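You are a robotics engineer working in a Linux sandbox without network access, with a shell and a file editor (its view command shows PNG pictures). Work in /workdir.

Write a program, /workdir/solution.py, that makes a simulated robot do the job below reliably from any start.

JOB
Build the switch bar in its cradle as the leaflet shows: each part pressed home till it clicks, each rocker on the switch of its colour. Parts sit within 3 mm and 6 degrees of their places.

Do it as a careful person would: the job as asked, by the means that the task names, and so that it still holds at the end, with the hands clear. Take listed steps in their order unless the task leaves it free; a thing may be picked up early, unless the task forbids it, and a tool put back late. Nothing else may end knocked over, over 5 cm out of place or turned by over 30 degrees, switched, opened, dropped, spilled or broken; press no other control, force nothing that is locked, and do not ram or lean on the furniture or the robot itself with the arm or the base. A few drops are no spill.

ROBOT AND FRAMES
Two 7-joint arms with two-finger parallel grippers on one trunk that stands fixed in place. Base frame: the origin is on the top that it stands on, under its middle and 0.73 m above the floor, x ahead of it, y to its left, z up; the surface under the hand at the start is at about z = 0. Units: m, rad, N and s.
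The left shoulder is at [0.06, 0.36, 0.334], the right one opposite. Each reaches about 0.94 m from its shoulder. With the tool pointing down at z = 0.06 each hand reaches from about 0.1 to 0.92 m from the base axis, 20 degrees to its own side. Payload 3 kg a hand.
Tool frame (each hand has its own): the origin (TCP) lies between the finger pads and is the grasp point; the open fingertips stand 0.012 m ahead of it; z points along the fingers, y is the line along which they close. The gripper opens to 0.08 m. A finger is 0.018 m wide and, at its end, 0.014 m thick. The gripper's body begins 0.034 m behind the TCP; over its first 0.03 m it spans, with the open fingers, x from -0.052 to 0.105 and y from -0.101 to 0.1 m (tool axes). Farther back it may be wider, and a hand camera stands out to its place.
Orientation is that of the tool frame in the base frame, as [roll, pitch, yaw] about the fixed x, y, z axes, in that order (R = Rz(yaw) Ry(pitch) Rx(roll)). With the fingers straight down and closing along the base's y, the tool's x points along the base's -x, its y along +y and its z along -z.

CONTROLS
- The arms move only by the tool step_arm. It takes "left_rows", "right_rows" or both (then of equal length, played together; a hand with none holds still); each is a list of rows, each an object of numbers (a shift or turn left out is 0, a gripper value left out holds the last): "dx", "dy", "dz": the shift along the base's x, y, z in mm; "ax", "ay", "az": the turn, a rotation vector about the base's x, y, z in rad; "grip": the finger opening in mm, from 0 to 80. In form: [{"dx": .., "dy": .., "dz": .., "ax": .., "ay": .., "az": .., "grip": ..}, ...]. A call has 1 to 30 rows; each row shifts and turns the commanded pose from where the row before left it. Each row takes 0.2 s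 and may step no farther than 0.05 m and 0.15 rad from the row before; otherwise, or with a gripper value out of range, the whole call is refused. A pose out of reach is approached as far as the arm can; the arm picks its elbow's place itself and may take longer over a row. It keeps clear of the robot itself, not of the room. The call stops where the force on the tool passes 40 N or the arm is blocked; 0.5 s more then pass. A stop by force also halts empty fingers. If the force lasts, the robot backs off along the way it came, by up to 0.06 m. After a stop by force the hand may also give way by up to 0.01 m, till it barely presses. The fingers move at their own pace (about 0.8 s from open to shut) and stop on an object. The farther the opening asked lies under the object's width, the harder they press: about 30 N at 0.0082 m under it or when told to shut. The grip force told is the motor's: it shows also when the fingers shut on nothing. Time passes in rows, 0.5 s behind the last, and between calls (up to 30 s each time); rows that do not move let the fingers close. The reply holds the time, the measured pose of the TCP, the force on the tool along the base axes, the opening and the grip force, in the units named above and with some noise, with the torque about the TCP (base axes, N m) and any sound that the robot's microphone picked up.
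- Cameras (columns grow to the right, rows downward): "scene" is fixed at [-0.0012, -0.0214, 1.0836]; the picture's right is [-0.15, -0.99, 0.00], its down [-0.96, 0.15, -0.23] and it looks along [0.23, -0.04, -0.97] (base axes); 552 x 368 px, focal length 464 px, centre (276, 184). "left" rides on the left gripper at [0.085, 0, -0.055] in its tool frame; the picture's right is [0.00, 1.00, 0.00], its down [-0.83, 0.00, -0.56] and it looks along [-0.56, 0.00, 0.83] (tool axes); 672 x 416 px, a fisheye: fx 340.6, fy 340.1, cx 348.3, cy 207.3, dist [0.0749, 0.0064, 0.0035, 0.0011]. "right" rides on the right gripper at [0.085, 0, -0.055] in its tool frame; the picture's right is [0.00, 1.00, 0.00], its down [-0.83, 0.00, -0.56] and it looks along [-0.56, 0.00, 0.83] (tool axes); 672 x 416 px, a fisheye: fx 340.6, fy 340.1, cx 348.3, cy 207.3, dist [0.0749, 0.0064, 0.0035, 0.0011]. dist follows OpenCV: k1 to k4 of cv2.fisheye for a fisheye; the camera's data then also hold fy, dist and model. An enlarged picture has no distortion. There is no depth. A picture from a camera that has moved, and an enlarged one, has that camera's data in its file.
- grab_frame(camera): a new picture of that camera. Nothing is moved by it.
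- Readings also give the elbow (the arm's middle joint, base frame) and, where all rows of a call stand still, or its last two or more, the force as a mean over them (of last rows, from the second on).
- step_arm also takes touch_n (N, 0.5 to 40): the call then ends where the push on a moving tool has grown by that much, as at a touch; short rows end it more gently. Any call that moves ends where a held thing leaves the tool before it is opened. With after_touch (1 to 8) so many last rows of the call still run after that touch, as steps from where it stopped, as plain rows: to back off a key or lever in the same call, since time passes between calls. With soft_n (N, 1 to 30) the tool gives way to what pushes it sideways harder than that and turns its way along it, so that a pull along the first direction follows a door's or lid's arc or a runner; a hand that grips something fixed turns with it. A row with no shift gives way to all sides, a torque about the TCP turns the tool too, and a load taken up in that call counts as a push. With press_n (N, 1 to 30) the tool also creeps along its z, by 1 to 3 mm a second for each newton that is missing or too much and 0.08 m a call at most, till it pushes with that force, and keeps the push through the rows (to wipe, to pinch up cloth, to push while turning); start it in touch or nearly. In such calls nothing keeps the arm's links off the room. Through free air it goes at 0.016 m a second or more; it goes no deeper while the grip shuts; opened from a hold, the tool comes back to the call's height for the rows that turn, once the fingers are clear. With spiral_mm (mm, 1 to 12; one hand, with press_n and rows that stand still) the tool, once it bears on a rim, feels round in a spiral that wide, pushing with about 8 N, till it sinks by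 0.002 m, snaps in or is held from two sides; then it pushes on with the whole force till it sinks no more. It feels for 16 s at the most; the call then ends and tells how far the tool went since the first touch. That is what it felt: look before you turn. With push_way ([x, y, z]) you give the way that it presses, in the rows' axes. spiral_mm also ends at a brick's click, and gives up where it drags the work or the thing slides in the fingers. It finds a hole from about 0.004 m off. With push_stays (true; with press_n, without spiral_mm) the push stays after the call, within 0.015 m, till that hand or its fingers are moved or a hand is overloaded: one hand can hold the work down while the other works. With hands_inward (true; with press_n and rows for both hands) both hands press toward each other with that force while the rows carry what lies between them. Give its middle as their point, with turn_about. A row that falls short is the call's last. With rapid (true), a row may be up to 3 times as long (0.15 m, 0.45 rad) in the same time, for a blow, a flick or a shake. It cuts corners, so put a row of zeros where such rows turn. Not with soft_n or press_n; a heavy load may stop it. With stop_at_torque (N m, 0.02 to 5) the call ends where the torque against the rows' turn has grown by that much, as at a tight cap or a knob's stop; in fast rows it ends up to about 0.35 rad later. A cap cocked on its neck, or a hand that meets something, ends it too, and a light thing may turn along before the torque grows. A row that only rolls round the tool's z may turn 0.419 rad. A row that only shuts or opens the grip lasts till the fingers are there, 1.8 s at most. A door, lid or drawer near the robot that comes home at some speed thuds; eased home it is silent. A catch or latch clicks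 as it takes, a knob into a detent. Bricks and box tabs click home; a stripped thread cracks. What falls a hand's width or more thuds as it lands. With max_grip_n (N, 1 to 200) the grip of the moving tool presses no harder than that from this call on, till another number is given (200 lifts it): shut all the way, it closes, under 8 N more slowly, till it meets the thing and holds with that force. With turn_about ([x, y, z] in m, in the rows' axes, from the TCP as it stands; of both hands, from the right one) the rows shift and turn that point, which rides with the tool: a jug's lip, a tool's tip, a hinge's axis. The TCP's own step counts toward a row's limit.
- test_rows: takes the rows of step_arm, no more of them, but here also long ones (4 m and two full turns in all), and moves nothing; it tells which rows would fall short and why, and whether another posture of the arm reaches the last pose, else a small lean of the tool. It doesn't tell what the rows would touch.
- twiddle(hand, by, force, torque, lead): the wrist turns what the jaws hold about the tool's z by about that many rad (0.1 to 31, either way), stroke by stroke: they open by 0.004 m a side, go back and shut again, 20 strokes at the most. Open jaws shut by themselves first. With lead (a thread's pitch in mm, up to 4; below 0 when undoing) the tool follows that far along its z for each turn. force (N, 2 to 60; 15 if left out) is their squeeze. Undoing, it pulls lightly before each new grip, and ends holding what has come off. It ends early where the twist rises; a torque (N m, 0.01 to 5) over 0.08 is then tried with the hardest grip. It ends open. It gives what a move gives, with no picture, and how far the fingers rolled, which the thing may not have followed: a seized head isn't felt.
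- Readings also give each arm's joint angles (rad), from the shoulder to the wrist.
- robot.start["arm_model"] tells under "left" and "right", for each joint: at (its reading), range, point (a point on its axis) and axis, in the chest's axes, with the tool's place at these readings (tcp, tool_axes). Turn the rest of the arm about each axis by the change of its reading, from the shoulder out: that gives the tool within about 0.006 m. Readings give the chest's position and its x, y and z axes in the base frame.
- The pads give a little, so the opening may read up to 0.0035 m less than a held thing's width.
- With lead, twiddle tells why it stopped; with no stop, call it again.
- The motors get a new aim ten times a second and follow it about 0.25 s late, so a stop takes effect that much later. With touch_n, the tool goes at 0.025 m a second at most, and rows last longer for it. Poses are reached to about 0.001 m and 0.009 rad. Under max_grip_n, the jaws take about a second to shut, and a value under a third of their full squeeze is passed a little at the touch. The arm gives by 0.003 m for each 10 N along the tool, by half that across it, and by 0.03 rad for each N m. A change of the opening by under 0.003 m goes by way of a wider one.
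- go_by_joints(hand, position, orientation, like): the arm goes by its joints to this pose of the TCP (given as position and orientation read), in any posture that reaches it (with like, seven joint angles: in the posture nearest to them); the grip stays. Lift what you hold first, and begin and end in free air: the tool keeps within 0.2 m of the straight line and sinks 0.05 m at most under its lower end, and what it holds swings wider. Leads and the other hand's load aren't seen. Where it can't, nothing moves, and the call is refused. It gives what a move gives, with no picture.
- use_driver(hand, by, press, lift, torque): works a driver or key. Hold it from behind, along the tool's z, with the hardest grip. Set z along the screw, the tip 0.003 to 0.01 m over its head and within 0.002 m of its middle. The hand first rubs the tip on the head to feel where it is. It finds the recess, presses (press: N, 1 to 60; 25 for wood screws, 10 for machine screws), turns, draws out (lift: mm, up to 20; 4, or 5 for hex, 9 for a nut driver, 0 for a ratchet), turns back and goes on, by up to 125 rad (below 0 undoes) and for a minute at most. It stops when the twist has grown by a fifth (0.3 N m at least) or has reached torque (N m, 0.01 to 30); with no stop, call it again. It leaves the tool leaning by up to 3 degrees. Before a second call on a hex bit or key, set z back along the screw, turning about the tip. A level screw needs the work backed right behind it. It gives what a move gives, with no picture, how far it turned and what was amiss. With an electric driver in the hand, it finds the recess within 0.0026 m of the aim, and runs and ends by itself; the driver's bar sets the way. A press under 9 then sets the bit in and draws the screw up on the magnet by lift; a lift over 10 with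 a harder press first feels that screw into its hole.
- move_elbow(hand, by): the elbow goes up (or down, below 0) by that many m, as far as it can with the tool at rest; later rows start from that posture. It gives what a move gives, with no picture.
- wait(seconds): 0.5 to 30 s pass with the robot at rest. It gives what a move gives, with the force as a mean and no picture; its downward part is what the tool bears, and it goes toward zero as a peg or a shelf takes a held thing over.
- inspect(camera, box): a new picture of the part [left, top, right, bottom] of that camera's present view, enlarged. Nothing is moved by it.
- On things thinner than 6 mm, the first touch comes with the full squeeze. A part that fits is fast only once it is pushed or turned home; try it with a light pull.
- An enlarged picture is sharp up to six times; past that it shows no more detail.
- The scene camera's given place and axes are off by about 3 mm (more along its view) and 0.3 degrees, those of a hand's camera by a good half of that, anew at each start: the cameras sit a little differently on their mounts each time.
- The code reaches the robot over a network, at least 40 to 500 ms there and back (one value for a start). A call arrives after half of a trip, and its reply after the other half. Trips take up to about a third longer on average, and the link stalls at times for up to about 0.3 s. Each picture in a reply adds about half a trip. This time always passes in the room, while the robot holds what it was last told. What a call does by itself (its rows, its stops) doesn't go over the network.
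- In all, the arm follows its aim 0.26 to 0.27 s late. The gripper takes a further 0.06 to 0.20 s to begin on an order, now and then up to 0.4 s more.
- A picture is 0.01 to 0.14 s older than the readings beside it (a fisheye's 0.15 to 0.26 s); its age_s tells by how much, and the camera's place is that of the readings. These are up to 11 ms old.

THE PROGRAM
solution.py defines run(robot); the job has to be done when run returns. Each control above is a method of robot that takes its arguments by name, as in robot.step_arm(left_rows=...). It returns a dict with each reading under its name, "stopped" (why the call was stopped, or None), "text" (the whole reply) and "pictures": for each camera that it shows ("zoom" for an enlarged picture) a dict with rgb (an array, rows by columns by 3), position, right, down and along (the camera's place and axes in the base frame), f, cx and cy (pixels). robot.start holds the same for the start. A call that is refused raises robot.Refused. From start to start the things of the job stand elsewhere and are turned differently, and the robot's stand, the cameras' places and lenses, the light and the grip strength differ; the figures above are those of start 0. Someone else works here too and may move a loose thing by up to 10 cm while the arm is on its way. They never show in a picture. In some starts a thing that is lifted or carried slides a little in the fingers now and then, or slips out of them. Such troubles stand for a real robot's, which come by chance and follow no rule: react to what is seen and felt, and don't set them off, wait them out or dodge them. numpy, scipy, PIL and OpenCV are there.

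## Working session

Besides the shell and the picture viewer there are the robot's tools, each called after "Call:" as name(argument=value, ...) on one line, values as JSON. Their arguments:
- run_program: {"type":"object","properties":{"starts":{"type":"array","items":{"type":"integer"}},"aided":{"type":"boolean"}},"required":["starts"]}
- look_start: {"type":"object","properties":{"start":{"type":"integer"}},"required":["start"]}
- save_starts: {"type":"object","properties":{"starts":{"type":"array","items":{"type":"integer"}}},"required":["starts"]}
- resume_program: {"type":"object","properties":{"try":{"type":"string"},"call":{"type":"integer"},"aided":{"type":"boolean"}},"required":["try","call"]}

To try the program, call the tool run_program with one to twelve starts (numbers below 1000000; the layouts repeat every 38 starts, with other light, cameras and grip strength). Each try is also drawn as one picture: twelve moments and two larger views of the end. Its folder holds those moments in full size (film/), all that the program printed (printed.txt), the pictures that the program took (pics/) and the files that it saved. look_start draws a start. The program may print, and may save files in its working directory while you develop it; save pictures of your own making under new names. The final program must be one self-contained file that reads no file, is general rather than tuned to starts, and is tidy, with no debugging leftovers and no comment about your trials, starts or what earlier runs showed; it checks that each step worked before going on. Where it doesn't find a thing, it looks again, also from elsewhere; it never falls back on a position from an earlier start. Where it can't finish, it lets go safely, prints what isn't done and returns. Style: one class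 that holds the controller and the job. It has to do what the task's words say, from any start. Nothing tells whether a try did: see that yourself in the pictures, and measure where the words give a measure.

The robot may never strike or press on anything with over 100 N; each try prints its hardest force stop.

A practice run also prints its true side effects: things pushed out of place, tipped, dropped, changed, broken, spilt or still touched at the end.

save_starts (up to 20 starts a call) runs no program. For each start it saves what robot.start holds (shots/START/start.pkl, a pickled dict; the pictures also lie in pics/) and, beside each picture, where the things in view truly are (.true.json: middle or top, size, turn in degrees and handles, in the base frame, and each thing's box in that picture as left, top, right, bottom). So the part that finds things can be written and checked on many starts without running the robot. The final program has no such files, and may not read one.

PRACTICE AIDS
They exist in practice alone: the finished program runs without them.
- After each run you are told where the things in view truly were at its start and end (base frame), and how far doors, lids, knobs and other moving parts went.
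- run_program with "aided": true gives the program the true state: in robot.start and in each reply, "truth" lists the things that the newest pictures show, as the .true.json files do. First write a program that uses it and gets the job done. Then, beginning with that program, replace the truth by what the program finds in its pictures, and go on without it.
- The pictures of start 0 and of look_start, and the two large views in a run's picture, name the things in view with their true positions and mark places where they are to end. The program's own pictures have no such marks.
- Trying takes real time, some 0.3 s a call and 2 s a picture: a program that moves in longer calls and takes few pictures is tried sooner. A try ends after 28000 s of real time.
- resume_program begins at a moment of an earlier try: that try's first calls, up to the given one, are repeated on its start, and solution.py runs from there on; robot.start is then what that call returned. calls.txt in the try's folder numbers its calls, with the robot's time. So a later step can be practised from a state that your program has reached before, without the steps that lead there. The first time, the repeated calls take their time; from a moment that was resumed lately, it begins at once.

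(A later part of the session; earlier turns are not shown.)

View /workdir/runs/044_start55/pics/000_scene.png

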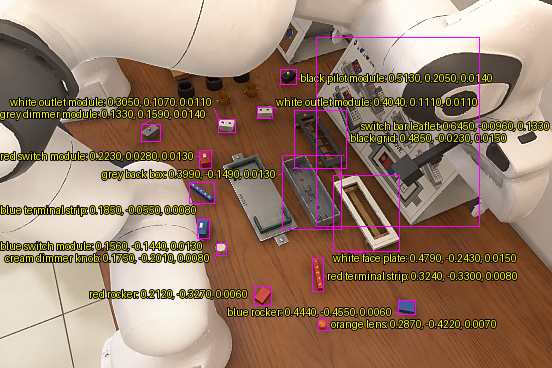

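```bash
cd /workdir; cat src/a_head.py src/b_shapes.py src/c_parts.py src/d_fit.py
```

```text
"""Builds the switch bar in its cradle. Lengths are in mm and angles in rad; poses are 4 x 4 matrices."""
import contextlib
import functools
import itertools
import re
from types import SimpleNamespace as Record

import cv2
import numpy as np
from scipy import ndimage
from scipy.optimize import least_squares
from scipy.spatial import ConvexHull
from scipy.spatial.transform import Rotation

X, Y, Z = np.eye(3)
DEG = np.pi / 180


# ---------------------------------------------------------------- poses

def frame(x=0.0, y=0.0, z=0.0, yaw=0.0):
    c, s = np.cos(yaw), np.sin(yaw)
    return np.array([[c, -s, 0, x], [s, c, 0, y], [0, 0, 1, z], [0, 0, 0, 1.0]])


def turn(vector, about=(0, 0, 0)):
    pose = np.eye(4)
    pose[:3, :3] = Rotation.from_rotvec(vector).as_matrix()
    pose[:3, 3] = about - pose[:3, :3] @ about
    return pose


def inverse(pose):
    return np.linalg.inv(pose)


def apply(pose, points):
    return np.asarray(points) @ pose[:3, :3].T + pose[:3, 3]


def rotation_between(a, b):
    return Rotation.from_matrix(b[:3, :3] @ a[:3, :3].T).as_rotvec()


def heading(pose):
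    return np.arctan2(pose[1, 0], pose[0, 0])


def wrap(angle, period=2 * np.pi):
    return (angle + period / 2) % period - period / 2


def unit(vectors):
    return vectors / np.maximum(np.linalg.norm(vectors, axis=-1, keepdims=True), 1e-9)


def ramp(value, zero, one):
    return np.clip((value - zero) / (one - zero), 0, 1)


# ---------------------------------------------------------------- shapes
# A shape has convex hulls, boxes that hide what lies behind them, and points along its edges. An edge point is a
# row of: the centre of its rounding, its direction, the normals of its two faces, and the rounding's radius.

def shape(edges=(), boxes=(), hulls=()):
    return Record(edges=np.reshape(edges, (-1, 13)), boxes=np.reshape(boxes, (-1, 2, 3)), hulls=list(hulls))


def join(*shapes):
    return shape(np.vstack([s.edges for s in shapes]), np.vstack([s.boxes for s in shapes]),
                 [hull for s in shapes for hull in s.hulls])


def moved(body, pose):
    """The shape at a pose that is turned by whole right angles."""
    edges = body.edges.copy()
    edges[:, :12] = (edges[:, :12].reshape(-1, 4, 3) @ pose[:3, :3].T).reshape(-1, 12)
    edges[:, :3] += pose[:3, 3]
    return shape(edges, np.sort(apply(pose, body.boxes), axis=1), [apply(pose, hull) for hull in body.hulls])


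def line(start, end, normal, other, rounding):
    start, end = np.asarray(start, float), np.asarray(end, float)
    length = np.linalg.norm(end - start)
    count = int(1.7 * np.sqrt(length))
    steps = np.linspace(1.2, length - 1.2, count) / length if length > 3.3 else []
    core = start - rounding * (normal + other)
    return [[*(core + t * (end - start)), *unit(end - start), *normal, *other, rounding] for t in steps]


def solid(x, y, z):
    """A box without edges to look for; each side is a range, or half a size about zero."""
    ranges = np.array([sorted(r) if np.ndim(r) else (-r, r) for r in (x, y, z)], float)
    return shape(boxes=ranges.T, hulls=[np.array(list(itertools.product(*ranges)))])


def frame_edges(x, y, z, rounding=0.6, keep=lambda normal, other: True):
    box, edges = solid(x, y, z).boxes[0], []
    for along, i, j in itertools.product(range(3), (0, 1), (0, 1)):
        a, b = (along + 1) % 3, (along + 2) % 3
        ends = box.copy()
        ends[:, a], ends[:, b] = box[i, a], box[j, b]
        normal, other = np.eye(3)[a] * (2 * i - 1), np.eye(3)[b] * (2 * j - 1)
        if keep(normal, other):
            edges += line(*ends, normal, other, rounding)
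    return shape(edges)


def block(x, y, z, rounding=0.6):
    return join(solid(x, y, z), frame_edges(x, y, z, rounding))


def outline(x, y, z):
    """A rectangle drawn on a face that looks up."""
    corners = solid(x, y, (z, z)).hulls[0][[0, 2, 6, 4, 0]]
    return shape([point for a, b in zip(corners, corners[1:]) for point in line(a, b, Z, Z, 0)])


def circle(count):
    angles = np.arange(count) * 2 * np.pi / count
    return np.c_[np.cos(angles), np.sin(angles), 0 * angles]


def spot(x, y, z, radius):
    return shape([[*(radius * r + (x, y, z)), *np.cross(Z, r), *Z, *Z, 0] for r in circle(14)])


def cylinder(radius, bottom, top, rounding=0.6):
    edges, rim = [], circle(int(4 * np.sqrt(radius)) * 2)
    for height, up, r in ((top, Z, rounding), (bottom, -Z, 0.4)):
        edges += [[*((radius - r) * n + height * Z - r * up), *np.cross(Z, n), *n, *up, r] for n in rim]
    for a, b in itertools.product((X, -X), (Y, -Y)):
        corner = radius * (a + b)
        edges += line(corner + bottom * Z, corner + (top - rounding) * Z, a, b, radius)
    rings = ((radius, bottom), (radius, top - rounding), (radius - 0.3 * rounding, top - 0.3 * rounding),
             (radius - rounding, top))
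    core = solid(0.68 * radius, 0.68 * radius, (bottom, top - 0.4 * rounding))
    return shape(edges, core.boxes, [np.vstack([r * rim + z * Z for r, z in rings])])


def underside(*drawings):
    return moved(join(*drawings), turn(np.pi * X))


def walls(x, y, inner_x, inner_y, z):
    return join(*[solid((s * inner_x, s * x), y, z) for s in (-1, 1)],
                *[solid(x, (s * inner_y, s * y), z) for s in (-1, 1)])


def gripper(width, margin=0.0):
    """The gripper at this opening, in the tool's frame."""
    half, m = width / 2, margin
    fingers = [solid(x + m, (s * (half + inner - m), s * (half + outer + m)), (top, bottom + m))
               for s in (-1, 1) for x, inner, outer, top, bottom in
               ((9, 0, 14.5, -5.5, 12.3), (10, 7, 20, -12, -5.5), (10.5, 11, 25, -20, -12), (10.5, 12, 28, -34, -20))]
    return join(*fingers, solid(26, 101, (-110, -34)), solid((-52, 0), 45, (-110, -38)))


def cradle_shape():
    pieces = [block(107.7, 41.7, (0, 8.1), 0.5), solid(132, 12, (0, 7))]
    for s in (-1, 1):
        end = (s * 87.6, s * 93.6), 34.6, (8.1, 20.3)
        pieces += [solid(*end), frame_edges(*end, 0.4, lambda a, b: (a + b)[2] <= 0 or (a + b)[0] * s >= 0)]
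        for t in (-1, 1):
            side = (s * 54.9, s * 87.6), (t * 28.6, t * 34.6), (8.1, 20.3)
            pieces += [solid(*side), frame_edges(*side, 0.4, lambda a, b: (a + b)[0] * s <= 0 and (
                (a + b)[2] <= 0 or (a + b)[1] * t >= 0))]
    return join(*pieces)


def box_shape():
    return join(frame_edges(87, 28, (0, 26.3), 0.4), walls(87, 28, 84, 25, (0, 26)), solid(87, 28, (0, 3)),
                outline(84.6, 25.9, 26.3), outline(83.8, 25, 3.2), spot(-40, 0, 3.2, 4), spot(40, 0, 3.2, 4))


def grid_shape():
    return join(frame_edges(87, 25.1, (5.1, 9), 0.4), walls(87, 25, 70, 15, (5, 9)), spot(-79, 0, 9, 4),
                *[solid((x - 2, x + 2), 15, (5, 9)) for x in range(-48, 49, 24)],
                *[outline((x - 10.2, x + 10.2), 15.4, 9) for x in range(-60, 61, 24)],
                *[solid(83, (s * 21, s * 24.5), (0, 5)) for s in (-1, 1)])


def plate_shape():
    return join(frame_edges(88.9, 29.1, (0, 9), 0.5), walls(89, 29, 71.6, 18.6, (0, 9)), outline(71.6, 18.6, 9))


def module_shape(*peg):
    foot = frame_edges(9.6, 14.8, (2.5, 9), 0.3, lambda a, b: (a + b)[2] == 0)
    return join(block(11, 18, (9, 21.1), 1.0), solid(9.6, 14.8, (0, 9)), foot, *peg)


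def strip_shape():
    return join(block(32, 4.5, (0, 15), 0.6), *[spot(x, 0, 15.3, 2.25) for x in range(-24, 25, 12)])


# How each kind of part is handled. grip: the height of the middle of the faces that the fingers take. tips: how far
# the fingertips stay above its underside. play: how far the fingers open to let it go. force: what brings it home.
HANDLING = {"box": Record(grip=17, tips=7.7, play=10, force=12), "strip": Record(grip=10, tips=4.7, play=7, force=10),
            "grid": Record(grip=7, tips=1.7, play=6, force=10), "module": Record(grip=16, tips=11, play=10, force=16),
            "plate": Record(grip=4.5, tips=0.6, play=10, force=16), "cap": Record(grip=6, tips=1.4, play=10, force=7)}
REST_HEIGHT, ON_REST = 10, ("grid", "plate")


def part(name, kind, body, colour, seat, marks=(), tone=None, period=np.pi):
    """seat: its place along the bar and its height in the cradle. marks: points and their colours. tone: how much
    brighter than the table a colourless part is, as a logarithm. period: the turn that leaves it the same."""
    corners = np.vstack(body.hulls)
    low, high = corners.min(0), corners.max(0)
    return Record(name=name, kind=kind, body=body, colour=colour, seat=frame(seat[0], 0, seat[1]), marks=marks,
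                  tone=tone, period=period, corners=corners, size=high - low, middle=(low + high) / 2,
                  long=high[0] - low[0] > 100, handling=HANDLING.get(kind), pose=None, home=False, moves=0,
                  likeness=1.0)


def cradle_part():
    brackets = [((x, y, 20.3), "green") for x in (-90.6, 90.6) for y in (-20, 0, 20)]
    return part("cradle", "cradle", cradle_shape(), "plain", (0, 0), brackets)


def rest_part():
    bars = [solid((x - 4, x + 4), 32, (0, REST_HEIGHT)) for x in (-175, -45, 45, 175)]
    return part("rest", "rest", join(solid(179, 6, (0, 5)), *bars), "wood", (0, 0))


def leaflet_parts():
    """The parts in the order of the leaflet. The bar's x runs from the robot's left to its right."""
    switch = module_shape(block(3.1, 6, (20, 25.6), 0.9))
    rocker = join(block(9.7, 14, (0, 11), 0.7), underside(outline(5, 12.5, 0), outline(3.7, 7.8, 0)))
    lens = join(cylinder(8, 0, 14, 5.6), underside(spot(0, 0, 0, 5.5), spot(0, 0, -0.3, 3.8)))
    knob = join(cylinder(9.9, 0, 15.1, 0.5), underside(spot(0, 0, 0, 5), spot(0, 0, -0.3, 3.4)))
    lever, holes = [((0, 0, 25.6), "plain")], [((0, y, 21), "dark") for y in (-8, 8)]
    screws = [((x, y, 15.3), "other") for x in (-24, 0, 24) for y in (-0.8, 0.8)]
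    return [
        part("back box", "box", box_shape(), "plain", (0, 8), [((-40, 0, 3), "red"), ((40, 0, 3), "blue")], 0.4,
             2 * np.pi),
        part("red strip", "strip", strip_shape(), "red", (-40, 11), screws),
        part("blue strip", "strip", strip_shape(), "blue", (40, 11), screws),
        part("grid", "grid", grid_shape(), "plain", (0, 29), [((-79, 0, 9), "warm")], 0.0, 2 * np.pi),
        part("pilot", "module", module_shape(cylinder(3.4, 21, 27.6, 2.8)), "plain", (-60, 29), tone=-0.3),
        part("red switch", "module", switch, "red", (-36, 29), lever),
        part("blue switch", "module", switch, "blue", (-12, 29), lever),
        part("dimmer", "module", module_shape(cylinder(3, 21, 28.7, 2.5)), "plain", (12, 29), tone=0.45),
        part("first outlet", "module", module_shape(), "plain", (36, 29), holes, 0.9),
        part("second outlet", "module", module_shape(), "plain", (60, 29), holes, 0.9),
        part("face plate", "plate", plate_shape(), "plain", (0, 38), tone=1.0),
        part("lens", "cap", lens, "orange", (-60, 50), period=0),
        part("red rocker", "cap", rocker, "red", (-36, 50)),
        part("blue rocker", "cap", rocker, "blue", (-12, 50)),
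        part("knob", "cap", knob, "plain", (12, 50), tone=0.75, period=0),
    ]


# ---------------------------------------------------------------- fitting shapes to the edges in a picture

def project(view, points):
    seen = (points - view.camera[:3, 3]) @ view.camera[:3, :3]
    return seen[..., :2] / np.maximum(seen[..., 2:], 1.0) * view.focal + view.centre


def on_level(view, pixels, height):
    pixels = np.asarray(pixels, float)
    rays = np.concatenate([(pixels - view.centre) / view.focal, np.ones(pixels.shape[:-1] + (1,))], -1)
    rays, eye = rays @ view.camera[:3, :3].T, view.camera[:3, 3]
    return eye + rays * (height - eye[2]) / np.minimum(rays[..., 2:], -1e-3)


def hidden(points, eye, boxes):
    """Which points have a box between them and the eye."""
    with np.errstate(divide="ignore", invalid="ignore"):
        way = (eye - points)[:, None]
        a, b = (boxes[:, 0] + 0.4 - points[:, None]) / way, (boxes[:, 1] - 0.4 - points[:, None]) / way
    enter, leave = np.minimum(a, b).max(-1), np.maximum(a, b).min(-1)
    return ((leave > np.maximum(enter, 0)) & (enter < 1)).any(-1)


def edge_points(view, body, pose, others=()):
    """The shape's edge points that the view shows, in the shape's frame, with their normals in the picture."""
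    core, along, normal, other = (body.edges[:, i:i + 3] for i in (0, 3, 6, 9))
    rounding, eye = body.edges[:, 12], apply(inverse(pose), view.camera[:3, 3])
    sight = unit(eye - core)
    first, second = (normal * sight).sum(1), (other * sight).sum(1)
    outer = (first > 0) != (second > 0)
    inner = (np.minimum(first, second) > 0.15) & (rounding < 2)
    side = unit(np.cross(along, sight))
    side *= np.sign((side * (normal + other)).sum(1, keepdims=True))
    points = core + rounding[:, None] * np.where(outer[:, None], side, unit(normal + other))
    keep = (outer | inner) & (np.abs((along * sight).sum(1)) < 0.96) & ~hidden(points, eye, body.boxes)
    for thing, place in [(view.gripper, view.tool), *others]:
        into = inverse(place)
        keep &= ~hidden(apply(into @ pose, points), apply(into, view.camera[:3, 3]), thing.boxes)
    pixels = project(view, apply(pose, points))
    keep &= ((pixels > 4) & (pixels < np.array(view.rgb.shape[1::-1]) - 5)).all(1)
    tangent = unit(project(view, apply(pose, points + 0.1 * along)) - pixels)
    depth = apply(inverse(view.camera) @ pose, points)[:, 2]
    return Record(points=points[keep], pixels=pixels[keep], across=tangent[keep, ::-1] * (1, -1),
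                  scale=view.focal / depth[keep], weight=np.where(outer | (rounding == 0), 1, 0.5)[keep],
                  index=np.flatnonzero(keep))


def edge_strength(view, found, reach, step):
    """How strong an edge lies at each offset (in steps, out to reach) across each edge point, from 0 to 1."""
    offsets = np.arange(-round(reach / step), round(reach / step) + 1) * step
    across = found.across * found.scale[:, None]
    profile = 0
    for aside in (-0.6, -0.3, 0, 0.3, 0.6):
        at = (found.pixels + aside * across[:, ::-1] * (1, -1))[:, None] + offsets[:, None] * across[:, None]
        profile += cv2.remap(view.log, at.astype(np.float32), None, cv2.INTER_LINEAR, borderMode=cv2.BORDER_REPLICATE)
    blur = max(1.0, 1.1 / (step * np.median(found.scale)))
    slope = ndimage.gaussian_filter1d(profile / 5, blur, axis=1, order=1, mode="nearest") * blur * 2.5
    grey = slope.mean(-1, keepdims=True)
    strength = np.sqrt(0.3 * grey[..., 0] ** 2 + 1.5 * ((slope - grey) ** 2).sum(-1))
    return offsets, strength / (strength + 0.07)


def search(view, body, pose, slides, reach, turns, others=()):
    """The best of the given turned poses, each slid by up to reach along two directions of the base frame."""
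    step, best = max(0.3, reach / 14), (-1.0, pose)
    shifts = np.array(list(itertools.product(np.arange(-14, 15) * step, repeat=2)))
    shifts = shifts[np.linalg.norm(shifts, axis=1) <= reach] @ np.array(slides)
    for turned in turns:
        found = edge_points(view, body, turned, others)
        if len(found.points) < 12:
            continue
        offsets, strength = edge_strength(view, found, reach + step, step / 2)
        strength = ndimage.maximum_filter1d(strength, 3, axis=1)
        world = apply(turned, found.points)
        motion = np.stack([((project(view, world + d) - found.pixels) * found.across).sum(1) for d in (X, Y, Z)], 1)
        index = np.rint(shifts @ motion.T / found.scale / (step / 2)).astype(int) + len(offsets) // 2
        score = strength[np.arange(len(world)), np.clip(index, 0, len(offsets) - 1)] @ found.weight
        score /= found.weight.sum()
        if score.max() > best[0]:
            best = score.max(), frame(*shifts[score.argmax()]) @ turned
    return best


def nearest_edges(view, body, pose, reach, others=()):
    """Pairs each edge point with the picture's most likely edge near it."""
    found = edge_points(view, body, pose, others)
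    if not len(found.points):
        return None
    step = reach / 12
    offsets, strength = edge_strength(view, found, 2 * reach, step)
    left, middle, right = strength[:, :-2], strength[:, 1:-1], strength[:, 2:]
    merit = middle * (middle >= left) * (middle >= right) * np.exp(-0.5 * (offsets[1:-1] / reach) ** 2)
    pick = np.arange(len(merit)), merit.argmax(1)
    bend = np.minimum(left[pick] - 2 * middle[pick] + right[pick], -1e-6)
    found.offset = offsets[1:-1][pick[1]] + step * np.clip((left[pick] - right[pick]) / (2 * bend), -0.5, 0.5)
    found.target = found.pixels + found.across * (found.offset * found.scale)[:, None]
    found.merit = merit[pick]
    return found


def misfit(view, pose, pairs):
    """How far each edge point lies from its edge in the picture."""
    return ((project(view, apply(pose, pairs.points)) - pairs.target) * pairs.across).sum(1) / pairs.scale


def refine(views, body, pose, freedom, others=(), reaches=(1.2, 0.8, 0.5, 0.4)):
    """Fits the pose to the edges in the views. Freedom tells how far it may shift along and turn about the base axes.

    Gives the pose and how well the edges agree with it, from 0 to 1.
    """
    spread, state = np.array(freedom, float), np.zeros(6)
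    free, middle = np.flatnonzero(spread), apply(pose, body.edges[:, :3].mean(0))

    def place(values):
        return frame(*values[:3]) @ turn(values[3:], middle) @ pose

    def errors(values):
        return np.concatenate([misfit(view, place(values), pairs) for view, pairs in paired])

    for reach in reaches:
        paired = [(view, nearest_edges(view, body, place(state), reach, others)) for view in views]
        paired = [(view, pairs) for view, pairs in paired if pairs]
        if not paired:
            return pose, 0.0
        weight = np.concatenate([pairs.weight for _, pairs in paired])
        merit = np.concatenate([pairs.merit for _, pairs in paired])
        error = errors(state)
        slope = np.stack([errors(state + np.eye(6)[i] * spread[i] / 100) - error for i in free], 1) * 100
        change = np.zeros(len(free))
        for _ in range(6):
            trust = weight * merit ** 2 / (1 + ((error + slope @ change) / (0.35 * reach)) ** 2) / 0.3 ** 2
            change = -np.linalg.solve(slope.T * trust @ slope + np.eye(len(free)),
                                      slope.T * trust @ error + state[free] / spread[free])
        state[free] += change * spread[free]
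    agreement = (weight * ramp(merit, 0.1, 0.4) * np.exp(-0.5 * (errors(state) / 0.35) ** 2)).sum() / weight.sum()
    return place(state), agreement


def from_camera(view, camera):
    return Record(**{**vars(view), "camera": camera})


def camera_correction(views, body, pose):
    """The shift and turn of the camera on its hand that make the views of a thing on the table agree.

    Also gives the thing's pose and the misfit that is left.
    """
    paired = []
    for view in views:
        _, seen = search(view, body, pose, (X, Y), 7, [pose @ frame(yaw=a * DEG) for a in (-1, 0, 1)])
        for _ in range(3):
            seen, _ = refine([view], body, seen, [3, 3, 3, 0.01, 0.01, 0.01])
        paired.append((view, nearest_edges(view, body, seen, 0.4)))
    paired = [(view, pairs) for view, pairs in paired if pairs]

    def unpack(values):
        return frame(*values[:3]) @ turn(values[3:6] / 400), pose @ frame(*values[6:8], 0, values[8] / 100)

    def errors(values):
        correction, place = unpack(values)
        return np.concatenate([misfit(from_camera(view, view.camera @ correction), place, pairs) * pairs.merit
                               * pairs.weight for view, pairs in paired] + [values * np.repeat([0.1, 0.5, 0], 3)])

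    fit = least_squares(errors, least_squares(errors, np.zeros(9)).x, loss="cauchy", f_scale=0.1)
    return *unpack(fit.x), np.median(np.abs(fit.fun))


HELD = [2, 0.3, 2, 0.02, 0.1, 0.01]


def in_hand(view):
    """The view in the tool's frame."""
    return Record(**{**vars(view), "camera": inverse(view.tool) @ view.camera, "tool": np.eye(4)})


def crosswise(body, grip):
    """The shape with only those edges that run from one finger toward the other."""
    return shape(body.edges[np.abs(body.edges[:, 3:6] @ grip[1, :3]) > 0.6], body.boxes, body.hulls)


def held_pose(view, body, grip):
    """A held thing's pose in the tool's frame: near the known one, unless the picture clearly shows another."""
    view = in_hand(view)
    near, kept = refine([view], body, grip, HELD)
    _, slid = search(view, body, grip, (X, Z), 7, [turn(Y * a * DEG) @ grip for a in range(-12, 13, 3)])
    slid, agreement = refine([view], body, slid, HELD)
    return slid if agreement > kept + 0.08 else near
```

```bash
cd /workdir; cat src/e_colour.py src/f_map.py
```

```text
# ---------------------------------------------------------------- finding parts by colour and outline

WOOD = np.array([0.45, -0.41])


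def chroma(view):
    return np.dstack([view.log[..., 0] - view.log[..., 1], view.log[..., 2] - view.log[..., 1]])


def colour_cast(views):
    """How far the table's colour in these pictures lies from that of wood in white light."""
    tints = np.vstack([chroma(view)[::4, ::4].reshape(-1, 2) for view in views])
    return np.median(tints[np.linalg.norm(tints - WOOD, axis=1) < 0.28], axis=0) - WOOD


def colour_maps(view, cast):
    """For each colour, how likely each pixel has it; also each pixel's brightness against the table round it."""
    a, b = cv2.GaussianBlur(chroma(view) - cast.astype(np.float32), (0, 0), 0.8).transpose(2, 0, 1)
    redness, warmth, light = a + 1.15 * b, a - b, view.log.mean(-1)
    wood = ramp(np.abs(redness), 0.3, 0.2) * ramp(warmth, 0.36, 0.52)
    span = 22 * view.focal / view.camera[2, 3]

    def table(values):
        small = cv2.resize(np.dstack([values * wood, wood + 1e-6]), None, fx=1 / 8, fy=1 / 8,
                           interpolation=cv2.INTER_AREA)
        near = cv2.GaussianBlur(small, (0, 0), span / 8) + 0.01 * small.mean((0, 1))
        return cv2.resize(near[..., 0] / near[..., 1], values.shape[::-1])

    glow = np.exp(view.log[..., 0]) - np.exp(view.log[..., 2] - cast[1] + cast[0]).astype(np.float32)
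    orange = np.maximum(ramp(glow / table(glow), 1.3, 1.7), ramp(warmth - table(warmth), 0.45, 0.75))
    orange *= ramp(redness, 0.45, 0.25) * ramp(a, 0.45, 0.6)
    tone = light - table(light)
    bare = ramp(np.abs(redness), 0.3, 0.2) * ramp(warmth, 0.3, 0.46) * ramp(tone, -0.75, -0.55)
    return dict(wood=wood * (1 - orange), bare=bare * (1 - orange), tone=tone, orange=orange,
                red=ramp(redness, 0.25, 0.45) * ramp(a, 0.25, 0.4), blue=ramp(warmth, -0.15, -0.35),
                green=ramp(a + 0.5 * b, -0.06, -0.16) * ramp(b, 0.25, 0.1), warm=ramp(warmth, 0.4, 0.7),
                plain=ramp(warmth, 0.55, 0.38) * ramp(warmth, -0.3, -0.15))


def silhouette(view, body, pose, size=None, origin=0, scale=1.0):
    mask = np.zeros(size or view.rgb.shape[:2], np.uint8)
    for hull in body.hulls:
        pixels = ((project(view, apply(pose, hull)) + 0.5) * scale - 0.5 - origin).clip(-2e4, 2e4)
        cv2.fillConvexPoly(mask, cv2.convexHull(np.rint(pixels * 16).astype(np.int32)), 1, shift=4)
    return mask


def sample(view, image, points):
    pixels = project(view, points).astype(np.float32).reshape(1, -1, 2)
    return cv2.remap(image.astype(np.float32), pixels, None, cv2.INTER_LINEAR, borderMode=cv2.BORDER_REPLICATE)[0]


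def grown(mask, pixels):
    return cv2.dilate(mask, cv2.getStructuringElement(cv2.MORPH_ELLIPSE, (2 * max(1, round(pixels)) + 1,) * 2))


def unhidden(view):
    """The pixels that the fingers don't cover."""
    return 1 - silhouette(view, shape(hulls=gripper(view.width, 1.5).hulls[:8]), view.tool)


def without(view, thing, others):
    """The view with the other things left out, but for where they show the thing's colour and aren't of it."""
    free, margin = view.free.copy(), 2.5 * view.focal / view.camera[2, 3]
    alike = [other for other in others if other.colour == thing.colour]
    for group, where in ((alike, True), (others, view.maps[thing.colour] < 0.5)):
        cover = functools.reduce(np.maximum, (silhouette(view, other.body, other.pose) for other in group), 0 * free)
        free[(grown(cover, margin) > 0) & where] = 0
    return Record(**{**vars(view), "free": free})


def overlays(view, thing, turned, aim, grain, half):
    """Lays the thing's silhouette in each of the turned poses over the picture, out to half grains from the aim.

    Gives maps of how well it covers a patch of its colour, and the picture's pixel and step at their middle.
    """
    scale = np.linalg.norm(aim - view.camera[:3, 3]) / view.focal / grain
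    own = np.where(view.free, view.maps[thing.colour], 0.4).astype(np.float32)
    own = cv2.resize(own, None, fx=scale, fy=scale, interpolation=cv2.INTER_AREA)
    pad, middle = int(0.58 * np.linalg.norm(thing.size) / grain + 5), project(view, aim)
    cell = (middle + 0.5) * scale - 0.5
    patch = cv2.warpAffine(own, np.float32(np.c_[np.eye(2), half + pad - cell]), (2 * (half + pad) + 1,) * 2,
                           borderValue=0.4)

    def overlay(pose):
        mask = silhouette(view, thing.body, centred(thing, pose, aim), (2 * pad + 1,) * 2, cell - pad, scale)
        ring = grown(mask, 2.5) - mask
        return cv2.matchTemplate(patch, np.float32(mask / max(mask.sum(), 1) - ring / max(ring.sum(), 1)), cv2.TM_CCORR)

    return map(overlay, turned), middle, 1 / scale


def centred(thing, pose, point):
    return frame(*(point - apply(pose, thing.middle))) @ pose


def outline_matches(view, thing, lies, near=None, radius=None):
    """Poses at which the thing's silhouette covers a patch of its colour, near a place or anywhere in the view."""
    reach, height = np.linalg.norm(thing.size) / 2, apply(lies[0], thing.middle)[2]
    if near is None:
        aim, grain = on_level(view, np.array(view.rgb.shape[1::-1]) / 2, height), max(2.0, reach / 28)
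        radius = max(view.rgb.shape) / 2 * np.linalg.norm(aim - view.camera[:3, 3]) / view.focal
    else:
        aim, grain = np.r_[near[:2], height], max(0.9, reach / 45)
    step, half = 2 * np.pi / (36 if reach > 30 else 16) / (1 if near is None else 2), int(radius / grain) + 1
    turned = [frame(yaw=yaw) @ lie for lie in lies
              for yaw in np.arange(0, np.clip(thing.period - 0.01, 0.01, 3.13) if abs(lie[2, 2]) > 0.99 else 6.27, step)]
    scores, middle, pixel_step = overlays(view, thing, turned, aim, grain, half)
    scores, found = np.array(list(scores)), []
    best = scores.max(0)
    for row, column in np.argwhere((best == ndimage.maximum_filter(best, 15)) & (best > 0.2)):
        point = on_level(view, middle + np.array([column - half, row - half]) * pixel_step, height)
        found.append((best[row, column], centred(thing, turned[scores[:, row, column].argmax()], point)))
    return sorted(found, key=lambda match: -match[0])


def marks_seen(view, thing, pose):
    """How well the thing's dots, screws or holes show where they belong; a half for those out of sight."""
    if not thing.marks:
        return 1.0
    points = np.array([point for point, _ in thing.marks], float)
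    world, eye = apply(pose, points), view.camera[:3, 3]
    face = np.median(sample(view, view.maps["tone"], apply(pose, circle(8) * 7 + points.mean(0))))
    maps = dict(view.maps, dark=ramp(face - view.maps["tone"], 0.1, 0.45), other=1 - view.maps[thing.colour])
    shown = [sample(view, maps[colour], point)[0] for point, (_, colour) in zip(world, thing.marks)]
    pixels = project(view, world)
    unseen = (hidden(points + 0.5 * Z, apply(inverse(pose), eye), thing.body.boxes) | (pixels < 0).any(1)
              | (pixels >= view.rgb.shape[1::-1]).any(1) | (sample(view, view.free, world) < 0.5))
    return np.where(unseen, 0.5, shown).mean()


def likeness(view, thing, pose, agreement):
    """How surely the picture shows this thing at this pose, from 0 to 1."""
    per_mm = view.focal / np.linalg.norm(pose[:3, 3] - view.camera[:3, 3])
    mask, free = silhouette(view, thing.body, pose), view.free
    inside, ring = (mask & free) > 0, ((grown(mask, 4 * per_mm) - grown(mask, per_mm)) & free) > 0
    corners = project(view, apply(pose, np.vstack(thing.body.hulls)))
    whole = ((corners > 0) & (corners < view.rgb.shape[1::-1])).all(1).mean() * inside.sum() / max(mask.sum(), 1)
    if inside.sum() < 20 or ring.sum() < 20:
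        return 0.0
    own = view.maps[thing.colour]
    filled = 0.6 if thing.kind == "strip" else 0.8
    score = ramp(own[inside].mean() - 0.6 * own[ring].mean(), 0.1, filled) * (0.15 + 0.85 * agreement)
    score *= (0.6 + 0.4 * whole) * (0.4 + 0.6 * marks_seen(view, thing, pose))
    score *= 0.3 + 0.7 * ramp(view.maps["wood"][ring].mean(), 0, 0.5)
    if thing.tone is not None:
        tone = np.percentile(view.maps["tone"][inside], 70)
        score *= 0.2 + 0.8 * np.exp(-0.5 * ((tone - thing.tone) / 0.42) ** 2)
    return score


def settle(view, thing, pose, others=()):
    """Brings a rough pose onto the picture's edges. Gives the likeness and the pose."""
    reach, middle = np.linalg.norm(thing.size) / 2, apply(pose, thing.middle)
    round_now = thing.period == 0 and abs(pose[2, 2]) > 0.99
    yaws = [0] if round_now else np.arange(-4, 5) * min(3 * DEG, 1.3 / reach)
    _, pose = search(view, thing.body, pose, (X, Y), 3 + reach / 25, [turn(Z * a, middle) @ pose for a in yaws], others)
    pose, agreement = refine([view], thing.body, pose, [3, 3, 0, 0, 0, 0 if round_now else 0.1], others)
    if thing.period > np.pi:
        pose = max(pose, pose @ frame(yaw=np.pi), key=lambda p: marks_seen(view, thing, p))
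    return likeness(view, thing, pose, agreement), pose


def sighting(view, thing, lies, near, radius):
    """The likeness and pose of the thing's best match in the view near a place."""
    rough = [match for lie in lies for match in outline_matches(view, thing, [lie], near, radius)[:1]]
    rough = [pose for score, pose in rough if score > max(match[0] for match in rough) - 0.2]
    return max([settle(view, thing, pose) for pose in rough] + [(0.0, None)], key=lambda match: match[0])


def sightings(views, thing, lies, most):
    """The likeliest places of the thing anywhere in the views, best first, as likeness and pose."""
    rough = [(score, pose, view) for view in views for score, pose in outline_matches(view, thing, lies)]
    rough.sort(key=lambda match: -match[0])
    found = [sighting(view, thing, lies, apply(pose, thing.middle), 9) for _, pose, view in rough[:most]]
    return sorted((match for match in found if match[0] > 0), key=lambda match: -match[0])


def attitudes(thing):
    """Turns that come near to every way that the thing may lie after a fall."""
    if thing.long:
        tilts = [turn(Y * pitch * DEG) @ turn(X * roll * DEG)
                 for pitch in (0, -8, 8) for roll in (0, -15, 15, -30, 30)]
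        return [frame(yaw=yaw * DEG) @ tilt for tilt in tilts for yaw in range(0, 180, 5)]
    tilts = [turn(X * tilt * np.pi / 8) @ frame(yaw=spin * DEG) for tilt in range(9)
             for spin in range(0, 180 if thing.period and tilt % 8 else 1, 30)]
    return [frame(yaw=yaw * DEG) @ tilt for tilt in tilts for yaw in range(0, 360, 12 if thing.kind == "strip" else 18)]


def rough_poses(views, thing, near):
    """For each attitude the place round a point at which the thing's silhouette suits all the views; best first."""
    turned, grain = attitudes(thing), 2.2 if thing.long else 1.2
    steps = np.arange(-11, 12) * 1.7 * grain
    points = np.array(list(itertools.product(near[0] + steps, near[1] + steps, np.arange(4, 66, 2.0))))
    scores, half = np.zeros((len(turned), len(points)), np.float32), 40
    for view in views:
        maps, middle, pixel_step = overlays(view, thing, turned, np.r_[near[:2], 18], grain, half)
        columns, rows = (np.rint((project(view, points) - middle) / pixel_step).astype(int) + half).clip(0, 2 * half).T
        for score, overlay in zip(scores, maps):
            score += overlay[rows, columns] / len(views)
    found = []
    for score, pose in zip(scores, turned):
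        gap = points[:, 2] + apply(centred(thing, pose, 0 * Z), thing.corners)[:, 2].min()
        score -= np.where(gap < -1.5, 1, gap / 500)
        found.append((score.max(), centred(thing, pose, points[score.argmax()])))
    return sorted(found, key=lambda match: -match[0])


def apart(thing, pose, other):
    """How far two poses lie from each other, at the corners of the thing's outline."""
    corners = solid(*thing.size / 2).hulls[0] + thing.middle
    return min(np.linalg.norm(apply(twin, corners) - apply(other, corners), axis=1).max()
               for twin in twins(thing, pose, 24))


def rested(thing, pose):
    """The pose with the thing tipped onto the nearest of the faces that it can rest on."""
    faces = ConvexHull(thing.corners - thing.middle).equations
    normals, depths = faces[:, :3], faces[:, 3]
    steady = normals[(depths - normals * depths[:, None] @ normals.T).max(1) < 0.05] @ pose[:3, :3].T
    down = steady[steady[:, 2].argmin()]
    return turn(unit(np.cross(Z, down)) * np.arccos(min(-down[2], 1)), apply(pose, thing.middle)) @ pose


def locate(views, thing, near, others):
    """How surely the views show the thing near a point, and its pose there, however it lies."""
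    support, points = grown(height_map(others), 3), np.vstack([thing.corners, lattice(thing.body)])

    def fits_from(pose, reaches):
        for tilt in (0.2, 0):
            pose, agreement = refine(views, thing.body, pose, [3, 3, 3, tilt, tilt, 0.2], others, reaches)
            shown = sum(edge_points(view, thing.body, pose, others).weight.sum() for view in views)
            score = np.mean([likeness(view, thing, pose, agreement) for view in views])
            unrest = max(-apply(pose, points)[:, 2].min(), -overlap(support, points, pose))
            yield Record(pose=pose, score=score, merit=score * shown ** 0.2 * (1.3 - tilt - ramp(unrest, 1.5, 5)))
            pose, reaches = rested(thing, pose), reaches[-4:]

    starts = []
    for _, pose in rough_poses(views, thing, near)[:200]:
        if len(starts) < 14 and all(apart(thing, pose, other) > 9 for other in starts):
            starts.append(pose)
    fits = [fit for pose in starts for fit in fits_from(pose, (4, 3, 2, 1.2, 0.7, 0.4))]
    flips = [np.pi * Z] if thing.long else [0 * X, np.pi * X] + [a * np.pi / 2 for a in (X, -X, Y, -Y)]
    for _ in range(2):
        best = max(fits, key=lambda fit: fit.merit).pose
        starts = [best @ turn(flip, thing.middle) for flip in flips]
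        starts += [centred(thing, frame(yaw=heading(best)), apply(best, thing.middle))]
        fits += [fit for pose in starts for fit in fits_from(pose, (2.5, 1.5, 0.8, 0.4))]
    best = max(fits, key=lambda fit: fit.merit)
    return best.score, best.pose


# ---------------------------------------------------------------- a map of heights, with a cell for each mm

MAP_CORNER, MAP_CELLS = np.array([-120, -700]), (900, 1400)
LOOSE_HEIGHT, LEAFLET_HEIGHT, LEAFLET_SLOPE = 30, 270, np.tan(62 * DEG)


def height_map(things):
    heights = np.zeros(MAP_CELLS, np.float32)
    for hull in sorted((apply(pose, h) for body, pose in things for h in body.hulls), key=lambda h: h[:, 2].max()):
        cells = np.rint((hull[:, :2] - MAP_CORNER)[:, ::-1] * 16).astype(np.int32)
        cv2.fillConvexPoly(heights, cv2.convexHull(cells), float(hull[:, 2].max()), shift=4)
    return heights


def heights_under(heights, points):
    cells = np.clip(np.rint(points[..., :2] - MAP_CORNER).astype(int), 0, np.array(MAP_CELLS) - 1)
    return heights[cells[..., 0], cells[..., 1]]


def overlap(heights, points, pose):
    """How far the deepest of the points lies under the map's surface."""
    world = apply(pose, points)
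    return (heights_under(heights, world) - world[:, 2]).max()


def clutter_map(views, known):
    """The heights of all that isn't bare table or a known thing. What runs on far away is taken for a leaflet."""
    seen = np.zeros(MAP_CELLS + (2,), np.uint8)
    for view in views:
        explained = grown(np.max([silhouette(view, *thing) for thing in known], 0), 4 * view.focal / view.camera[2, 3])
        layers = np.dstack([(view.maps["bare"] > 0.5) | explained, view.free]) * view.free[..., None]
        pixels = np.array([[0, 0], [0, 600], [600, 600], [600, 0]], np.float32)
        cells = np.float32(on_level(view, pixels, 0)[:, 1::-1] - MAP_CORNER[::-1])
        seen |= cv2.warpPerspective(layers, cv2.getPerspectiveTransform(pixels, cells), MAP_CELLS[::-1],
                                    flags=cv2.INTER_NEAREST)
    bare, shown = seen[..., 0], seen[..., 1]
    patches, _ = ndimage.label(1 - grown(1 - bare, 3))
    other = grown(1 - grown(np.uint8(patches == np.bincount(patches[patches > 0]).argmax()), 6), 3)
    rows = np.arange(MAP_CELLS[0])[:, None]
    since = np.maximum.accumulate(np.where(other, -1, rows))
    until = np.minimum.accumulate(np.where(other, MAP_CELLS[0], rows)[::-1])[::-1]
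    leaflet = (since > 0) & (until - since > 120) & (np.take_along_axis(shown, np.minimum(since + 15, rows[-1]), 0) > 0)
    leaflet = cv2.morphologyEx(np.uint8(leaflet), cv2.MORPH_OPEN, np.ones((1, 31), np.uint8))
    slope = np.minimum((rows - since) * LEAFLET_SLOPE, LEAFLET_HEIGHT)
    return (other * np.where(leaflet, slope, LOOSE_HEIGHT)).astype(np.float32)
```

```bash
cd /workdir; cat src/g_plan.py
```

```text
# ---------------------------------------------------------------- ways and grasps

FEET = {"left": np.array([60.0, 360, 0]), "right": np.array([60.0, -360, 0])}
EASY_TWIST = {"left": -np.pi / 4, "right": np.pi / 4}
MIRROR = {"left": np.diag([1.0, -1, 1, 1]), "right": np.eye(4)}
SHOULDER, UPPER_ARM, FOREARM, HAND = np.array([[60, -360, 334], [82.5, 0, 316], [-82.5, 0, 384], [-88, 0, 207]])
JOINT_LOW = np.array([-2.86, -1.73, -2.86, 0.10, -2.86, -0.58, -3.65])
JOINT_HIGH = np.array([2.86, 1.73, 2.86, 3.04, 2.86, 3.12, 2.08])
POSTS = np.array([[60, -360], [60, 360], [0, 0]])
# How far the hand, the wrist's two joints, the forearm's two ends and the elbow stay from each foot and the mast.
POST_ROOM = np.array([[99, 99, 30], [135, 135, 65], [130, 170, 117], [120, 130, 114], [0, 130, 114], [0, 130, 100]])
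FAR_LIMIT = 640
DOWN = np.diag([-1.0, 1, -1, 1])
MOUNT = frame(85, 0, -55) @ turn(-34.2 * DEG * Y) @ frame(yaw=np.pi / 2)
PITCHES = np.array([0, -8, 8, -16, 16, -26, 26, -31, -36, 36, 45, 50, 55, 60]) * DEG
PITCH_RANGE = -26 * DEG, 45 * DEG
DETOUR = 15


def lattice(body):
    """Points spread through the shape's boxes."""
    points = []
    for low, high in body.boxes:
        spacing = max(5, np.linalg.norm(high - low) / 18)
        points += itertools.product(*(np.linspace(a, b, int((b - a) / spacing) + 2) for a, b in zip(low, high)))
    return np.array(points)


@functools.lru_cache(maxsize=None)
def hand_points(width):
    return lattice(join(gripper(width), solid((26, 105), 28, (-110, -42)), solid(42, 42, (-260, -110))))


HAND_BODY = hand_points(0)[hand_points(0)[:, 2] < -33]


def arm_terms(hand, pose):
    """A tool pose as its distance, bearing and height from the arm's foot, the wrist's twist and the tool's swing."""
    x, y, z = pose[:3, 3] - FEET[hand]
    swing = unit(np.cross(-Z, pose[:3, 2])) * np.arccos(np.clip(-pose[2, 2], -1, 1))
    yaw, bearing = heading(turn(-swing) @ pose @ DOWN), np.arctan2(y, x)
    return np.r_[np.hypot(x, y), bearing, z, wrap(yaw - bearing - EASY_TWIST[hand]), apply(frame(yaw=-yaw), swing)[:2]]


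def arm_pose(hand, terms):
    distance, bearing, z, twist, *swing = terms
    place = FEET[hand] + (distance * np.cos(bearing), distance * np.sin(bearing), z)
    return frame(*place, twist + bearing + EASY_TWIST[hand]) @ turn([*swing, 0]) @ DOWN


def turns(axis, angles):
    return Rotation.from_rotvec(np.outer(angles, axis)).as_matrix()


def postures(pose):
    """The right arm's postures for a tool pose: their joint angles, points on their links, and the elbow's axis."""
    q7 = np.tile(wrap(np.arange(-52, 53) * 0.06 - arm_terms("right", pose)[3]) - EASY_TWIST["right"], 2)
    wrist = pose[:3, :3] @ turns(-Z, q7)
    back = (SHOULDER - pose[:3, 3]) @ wrist + HAND
    upper, lower = np.linalg.norm(UPPER_ARM), np.linalg.norm(FOREARM)
    bend = ((back ** 2).sum(1) - upper ** 2 - lower ** 2) / (2 * upper * lower)
    q4 = np.arccos(bend.clip(-1, 0.999)) + np.arcsin(UPPER_ARM[0] / upper) - np.arcsin(FOREARM[0] / lower)
    x, _, z = (-FOREARM - turns(-Y, q4) @ UPPER_ARM).T
    sine = np.clip(-back[:, 1] / x, -1, 1)
    q5 = np.arctan2(sine, np.sqrt(1 - sine ** 2) * np.repeat([1, -1], len(sine) // 2))
    q6 = wrap(np.arctan2(x * np.cos(q5), z) - np.arctan2(back[:, 0], back[:, 2]) - 1) + 1
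    forearm = wrist @ turns(-Y, q6) @ turns(-Z, q5)
    arm = forearm @ turns(-Y, q4)
    side = np.where(arm[:, 0, 0] * arm[:, 0, 2] + arm[:, 1, 0] * arm[:, 1, 2] < 0, -1, 1) * np.sign(arm[:, 2, 2])
    joints = np.c_[np.arctan2(side * arm[:, 1, 2], side * arm[:, 0, 2]), side * np.arccos(arm[:, 2, 2].clip(-1, 1)),
                   np.arctan2(side * arm[:, 2, 1], -side * arm[:, 2, 0]), q4, q5, q6, q7]
    elbow, joint = SHOULDER + arm @ UPPER_ARM, pose[:3, 3] - wrist @ HAND
    links = np.stack([joint + wrist[..., 0] * HAND[0], joint, joint - 110 * forearm[..., 2],
                      joint - 260 * forearm[..., 2], elbow], 1)
    exact = (np.abs(bend) < 0.999) & (np.abs(back[:, 1]) < np.abs(x))
    return joints[exact], links[exact], arm[exact, :, 1]


def easiest_posture(hand, pose):
    """The best posture for a tool pose. Its strain is 0 with the arm at ease and 10 at about its limits."""
    pose = MIRROR[hand] @ pose @ MIRROR[hand]
    joints, links, axis = postures(pose)
    if not len(joints):
        return Record(strain=1e3, joints=None, elbow=0)
    body = np.linalg.norm(apply(pose, hand_points(60))[:, None, :2] - POSTS, axis=2).min(0) - POST_ROOM[0]
    gap = np.minimum((np.linalg.norm(links[:, :, None, :2] - POSTS, axis=3) - POST_ROOM[1:]).min((1, 2)), body.min())
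    play = np.minimum(joints - JOINT_LOW, JOINT_HIGH - joints)
    excess = np.c_[1 - gap / 50, 1.1 - play / [0.9, 0.4, 0.9, 0.45, 0.9, 0.4, 0.9], (1.8 - joints[:, 3]) / 1.15,
                   (links[:, 0, 0] - FAR_LIMIT) / 80 + 1]
    costs = 10 * (excess.clip(0, 1.2) ** 4).sum(1) + 1.5 * (12 - gap).clip(0) + 8 * axis[:, 2] ** 2
    costs += 1e3 * (play.min(1) < 0) + (links[:, 0, 0] - FAR_LIMIT).clip(0) + 16 * ramp(abs(joints[:, 4]), 1.5, 2.4)
    best = costs.argmin()
    return Record(strain=costs[best], joints=joints[best].tolist(), elbow=links[best, -1, 2])


def strain(hand, pose):
    return easiest_posture(hand, pose).strain


def way(hand, start, goal, points, heights):
    """Poses along an arc round the arm's foot, lifted so that the tool's points stay over the map's surface."""
    a, b = arm_terms(hand, start), arm_terms(hand, goal)
    out, bearing, up, twist, *swing = b - a
    count = max(np.linalg.norm([out, bearing * max(a[0], b[0]), up]) / 15,
                np.linalg.norm([twist + bearing, *swing]) / 0.09)
    poses = [arm_pose(hand, terms) for terms in np.linspace(a, b, int(count) + 2)]
    farthest = np.array([apply(pose, points)[:, 0].max() for pose in poses])
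    excess = (farthest - max(FAR_LIMIT, farthest[0], farthest[-1])).clip(0)
    poses = [frame(-back) @ pose for back, pose in zip(excess, poses)]
    lifts = ndimage.maximum_filter1d([max(0.0, overlap(heights, points, pose)) for pose in poses], 5)
    steps = np.arange(len(poses))
    lifts = (lifts - 12 * np.abs(steps - steps[:, None])).max(1)
    return [frame(z=lift) @ pose for lift, pose in zip(lifts, poses)]


def backed_off(pose):
    """The pose moved away from the nearest of the arms' feet and the mast, to where the hand has room to turn."""
    away = min(pose[:2, 3] - POSTS, key=np.linalg.norm)
    return frame(*unit(unit(away) + (0.7, 0)) * max(0, 270 - np.linalg.norm(away))) @ pose


def thinned(poses):
    return [poses[round(i)] for i in np.linspace(0, len(poses) - 1, min(len(poses), 20))]


def upright(pose):
    return pose[2, 2] > np.cos(3.5 * DEG)


def levelled(thing, pose, floor):
    """The thing standing exactly upright at this height, where it is."""
    return frame(*apply(pose, thing.middle)[:2], floor, heading(pose))


def twins(thing, pose, steps=2):
    """The poses at which the thing looks the same; a round one is turned in so many steps."""
    count = round(2 * np.pi / thing.period) if thing.period else steps
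    return [pose @ frame(yaw=2 * np.pi * i / count) for i in range(count)]


def resting_lies(thing):
    """The ways that the thing can lie on the table or the rest."""
    if thing.long:
        return [frame(), frame(z=REST_HEIGHT)]
    tilts = map(turn, (0 * X, X * np.pi / 2, Y * np.pi / 2, X * np.pi))
    return [frame(z=-apply(tilt, thing.corners)[:, 2].min()) @ tilt for tilt in tilts]


def pinches(thing):
    """Where the fingers can take the thing: the point between them, the axis that they close along, the width there,
    and whether it can go into the bar so held."""
    middle, (length, width, _) = thing.handling.grip * Z, thing.size
    if thing.kind == "grid":
        return [(middle, X, 3.6, True)]
    found = [(middle, Y, width, True)]
    if thing.period and thing.kind != "plate":
        found += [(middle + s * 0.38 * length * X, Y, width, False) for s in (-1, 1)]
    if thing.period and not thing.long:
        found += [(middle + s * 0.35 * width * Y, X, length, False) for s in ((0, -1, 1) if width > 20 else (0,))]
    if thing.kind == "box":
        found += [(np.array([x, y, 21]), Y, 3, False) for x in (-50, 0, 50) for y in (-26.5, 26.5)]
    return found


def stances(thing, pose, pinch, axis):
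    """The poses that the thing may have between the shut fingers, and how far they have to turn it to get there."""
    if thing.period == 0 and abs(pose[2, 2]) < 0.97:
        return [(pose @ frame(yaw=np.arctan2(pose[2, 1], pose[2, 0]) - np.pi * (pose[2, 0] < 0)), 0)]
    if thing.period == 0:
        return [(pose @ frame(yaw=spin * DEG), 0) for spin in range(0, 180, 15)]
    closing, middle = pose[:3, :3] @ axis, apply(pose, pinch)
    slant = np.arcsin(np.clip(closing[2], -1, 1))
    pose = turn(unit(np.cross(Z, closing)) * slant, middle) @ pose
    skews = np.array([0] if thing.long else [0, -15, 15, -30, 30]) * DEG
    return [(turn(Z * skew, middle) @ pose, np.hypot(skew, slant)) for skew in skews if abs(slant) < 0.7]


def grasps(thing, pose):
    """The ways to take the thing where it lies. A fitting grasp is one that can also put it into the bar. The roll is
    how the hand has to turn it so that it ends nearer to upright when it is set down."""
    leans = [(0, 0)] + [(s * a * DEG, -s * b) for s in (-1, 1) for a, b in ((7, 0), (9, 7)) if thing.kind == "plate"]
    rooms = (3,) if thing.kind == "grid" else (6, 3)
    for pinch, axis, width, fitting in pinches(thing):
        for (lying, skew), side in itertools.product(stances(thing, pose, pinch, axis), (-1, 1)):
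            closing, middle = side * lying[:3, :3] @ axis, apply(lying, pinch)
            level = frame(*middle, np.arctan2(-closing[0], closing[1]))
            tipped = np.arctan2(lying[:3, 2] @ level[:3, 0], lying[2, 2])
            floor = apply(pose, thing.corners)[:, 2].min() + 1.4
            if abs(tipped) < 0.6:
                floor = max(floor - 0.8, middle[2] - pinch[2] + thing.handling.tips)
            pitches = [np.clip(tipped, *PITCH_RANGE)] if thing.long else PITCHES
            span = width / np.cos(skew) + 18 * np.tan(abs(skew))
            for pitch, (lean, aside), room in itertools.product(pitches, leans, rooms):
                dip = 12.3 * np.cos(pitch) + 9 * abs(np.sin(pitch))
                tool = level @ frame(z=max(0, floor + dip - middle[2])) @ turn(X * lean) @ turn(Y * pitch) @ DOWN
                lift = max(0, 2 - apply(tool, HAND_BODY)[:, 2].min())
                if lift > 1 + thing.handling.grip - thing.handling.tips:
                    continue
                tool = frame(z=lift) @ tool
                roll = righting_roll(tipped, pitch)
                direct = fitting and upright(pose) and skew < 4 * DEG and abs(pitch - tipped) < 20 * DEG
                cost = ((pitch - tipped * (abs(tipped) < 0.6)) / DEG / 16) ** 2 * (1 if upright(pose) else 0.2)
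                cost += (abs(lean) + abs(skew)) / DEG / 5 + abs(aside) / 5 + (6 - room + lift) / 2 + 5 * any(pinch[:2])
                cost += 0 if direct else DETOUR if roll is not None else 3 * DETOUR
                yield Record(pose=lying, level=level, tool=frame(*level[:3, 1] * aside) @ tool, pitch=pitch, width=width,
                             grip=inverse(tool) @ lying, opening=round(min(80, span + 2 * (room + abs(aside)))),
                             roll=roll or 0.0, fitting=direct, cost=cost)


def righting_roll(tipped, pitch):
    """The roll that brings a tipped thing upright, or an overturned one onto its side; None if it is too far."""
    for end in [0] if abs(tipped) < 2.1 else [np.pi / 2, -np.pi / 2]:
        wanted = wrap(end - tipped)
        roll = np.clip(pitch + wanted, min(pitch, PITCH_RANGE[0]), max(pitch, PITCH_RANGE[1])) - pitch
        if abs(wanted - roll) < 0.38:
            return roll
    return None


def vantage_points(hand, point, headroom):
    """Tool poses that show a point from four sides, as far as the arm has room, and how awkward they are."""
    options, chosen, total = [], [], 0
    for yaw, pitch in itertools.product(np.arange(12) * 30 * DEG, np.array([-10, 10, 30, 50]) * DEG):
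        tool = frame(*point, yaw) @ turn(Y * pitch) @ frame(z=100) @ DOWN
        lift = max(0, overlap(headroom, hand_points(80), tool))
        tool = frame(z=lift) @ tool
        options.append((strain(hand, tool) + lift / 15 + 3 * pitch, tool, unit(apply(tool, MOUNT[:3, 3]) - point)))
    for _ in range(4):
        costs = [cost + sum(25 * ramp(sight @ other[2], 0.4, 1) ** 2 for other in chosen) for cost, _, sight in options]
        chosen, total = chosen + [options[np.argmin(costs)]], total + min(costs)
    return total, sorted((tool for _, tool, _ in chosen), key=lambda tool: arm_terms(hand, tool)[3])


def crowding(maps, width, tool):
    """How near the hand comes to other things: 0 well clear, 10 at a touch."""
    return sum(weight * np.clip(overlap(heights, hand_points(width), tool), 0, most)
               for heights, weight, most in zip(maps, (6, 1, 0.3), (30, 4, 4)))


def repetition(failed, hand, tool):
    """How much a grasp is like one that has failed: in its place and the way it closes, or all over."""
    near = np.linalg.norm((tool - failed.tool)[:2, 3]) < 25
    alike = hand == failed.hand and np.linalg.norm(rotation_between(tool, failed.tool)) < 0.2
    return near * (8 * (abs(tool[:3, 1] @ failed.tool[:3, 1]) > 0.95) + 12 * alike)
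```

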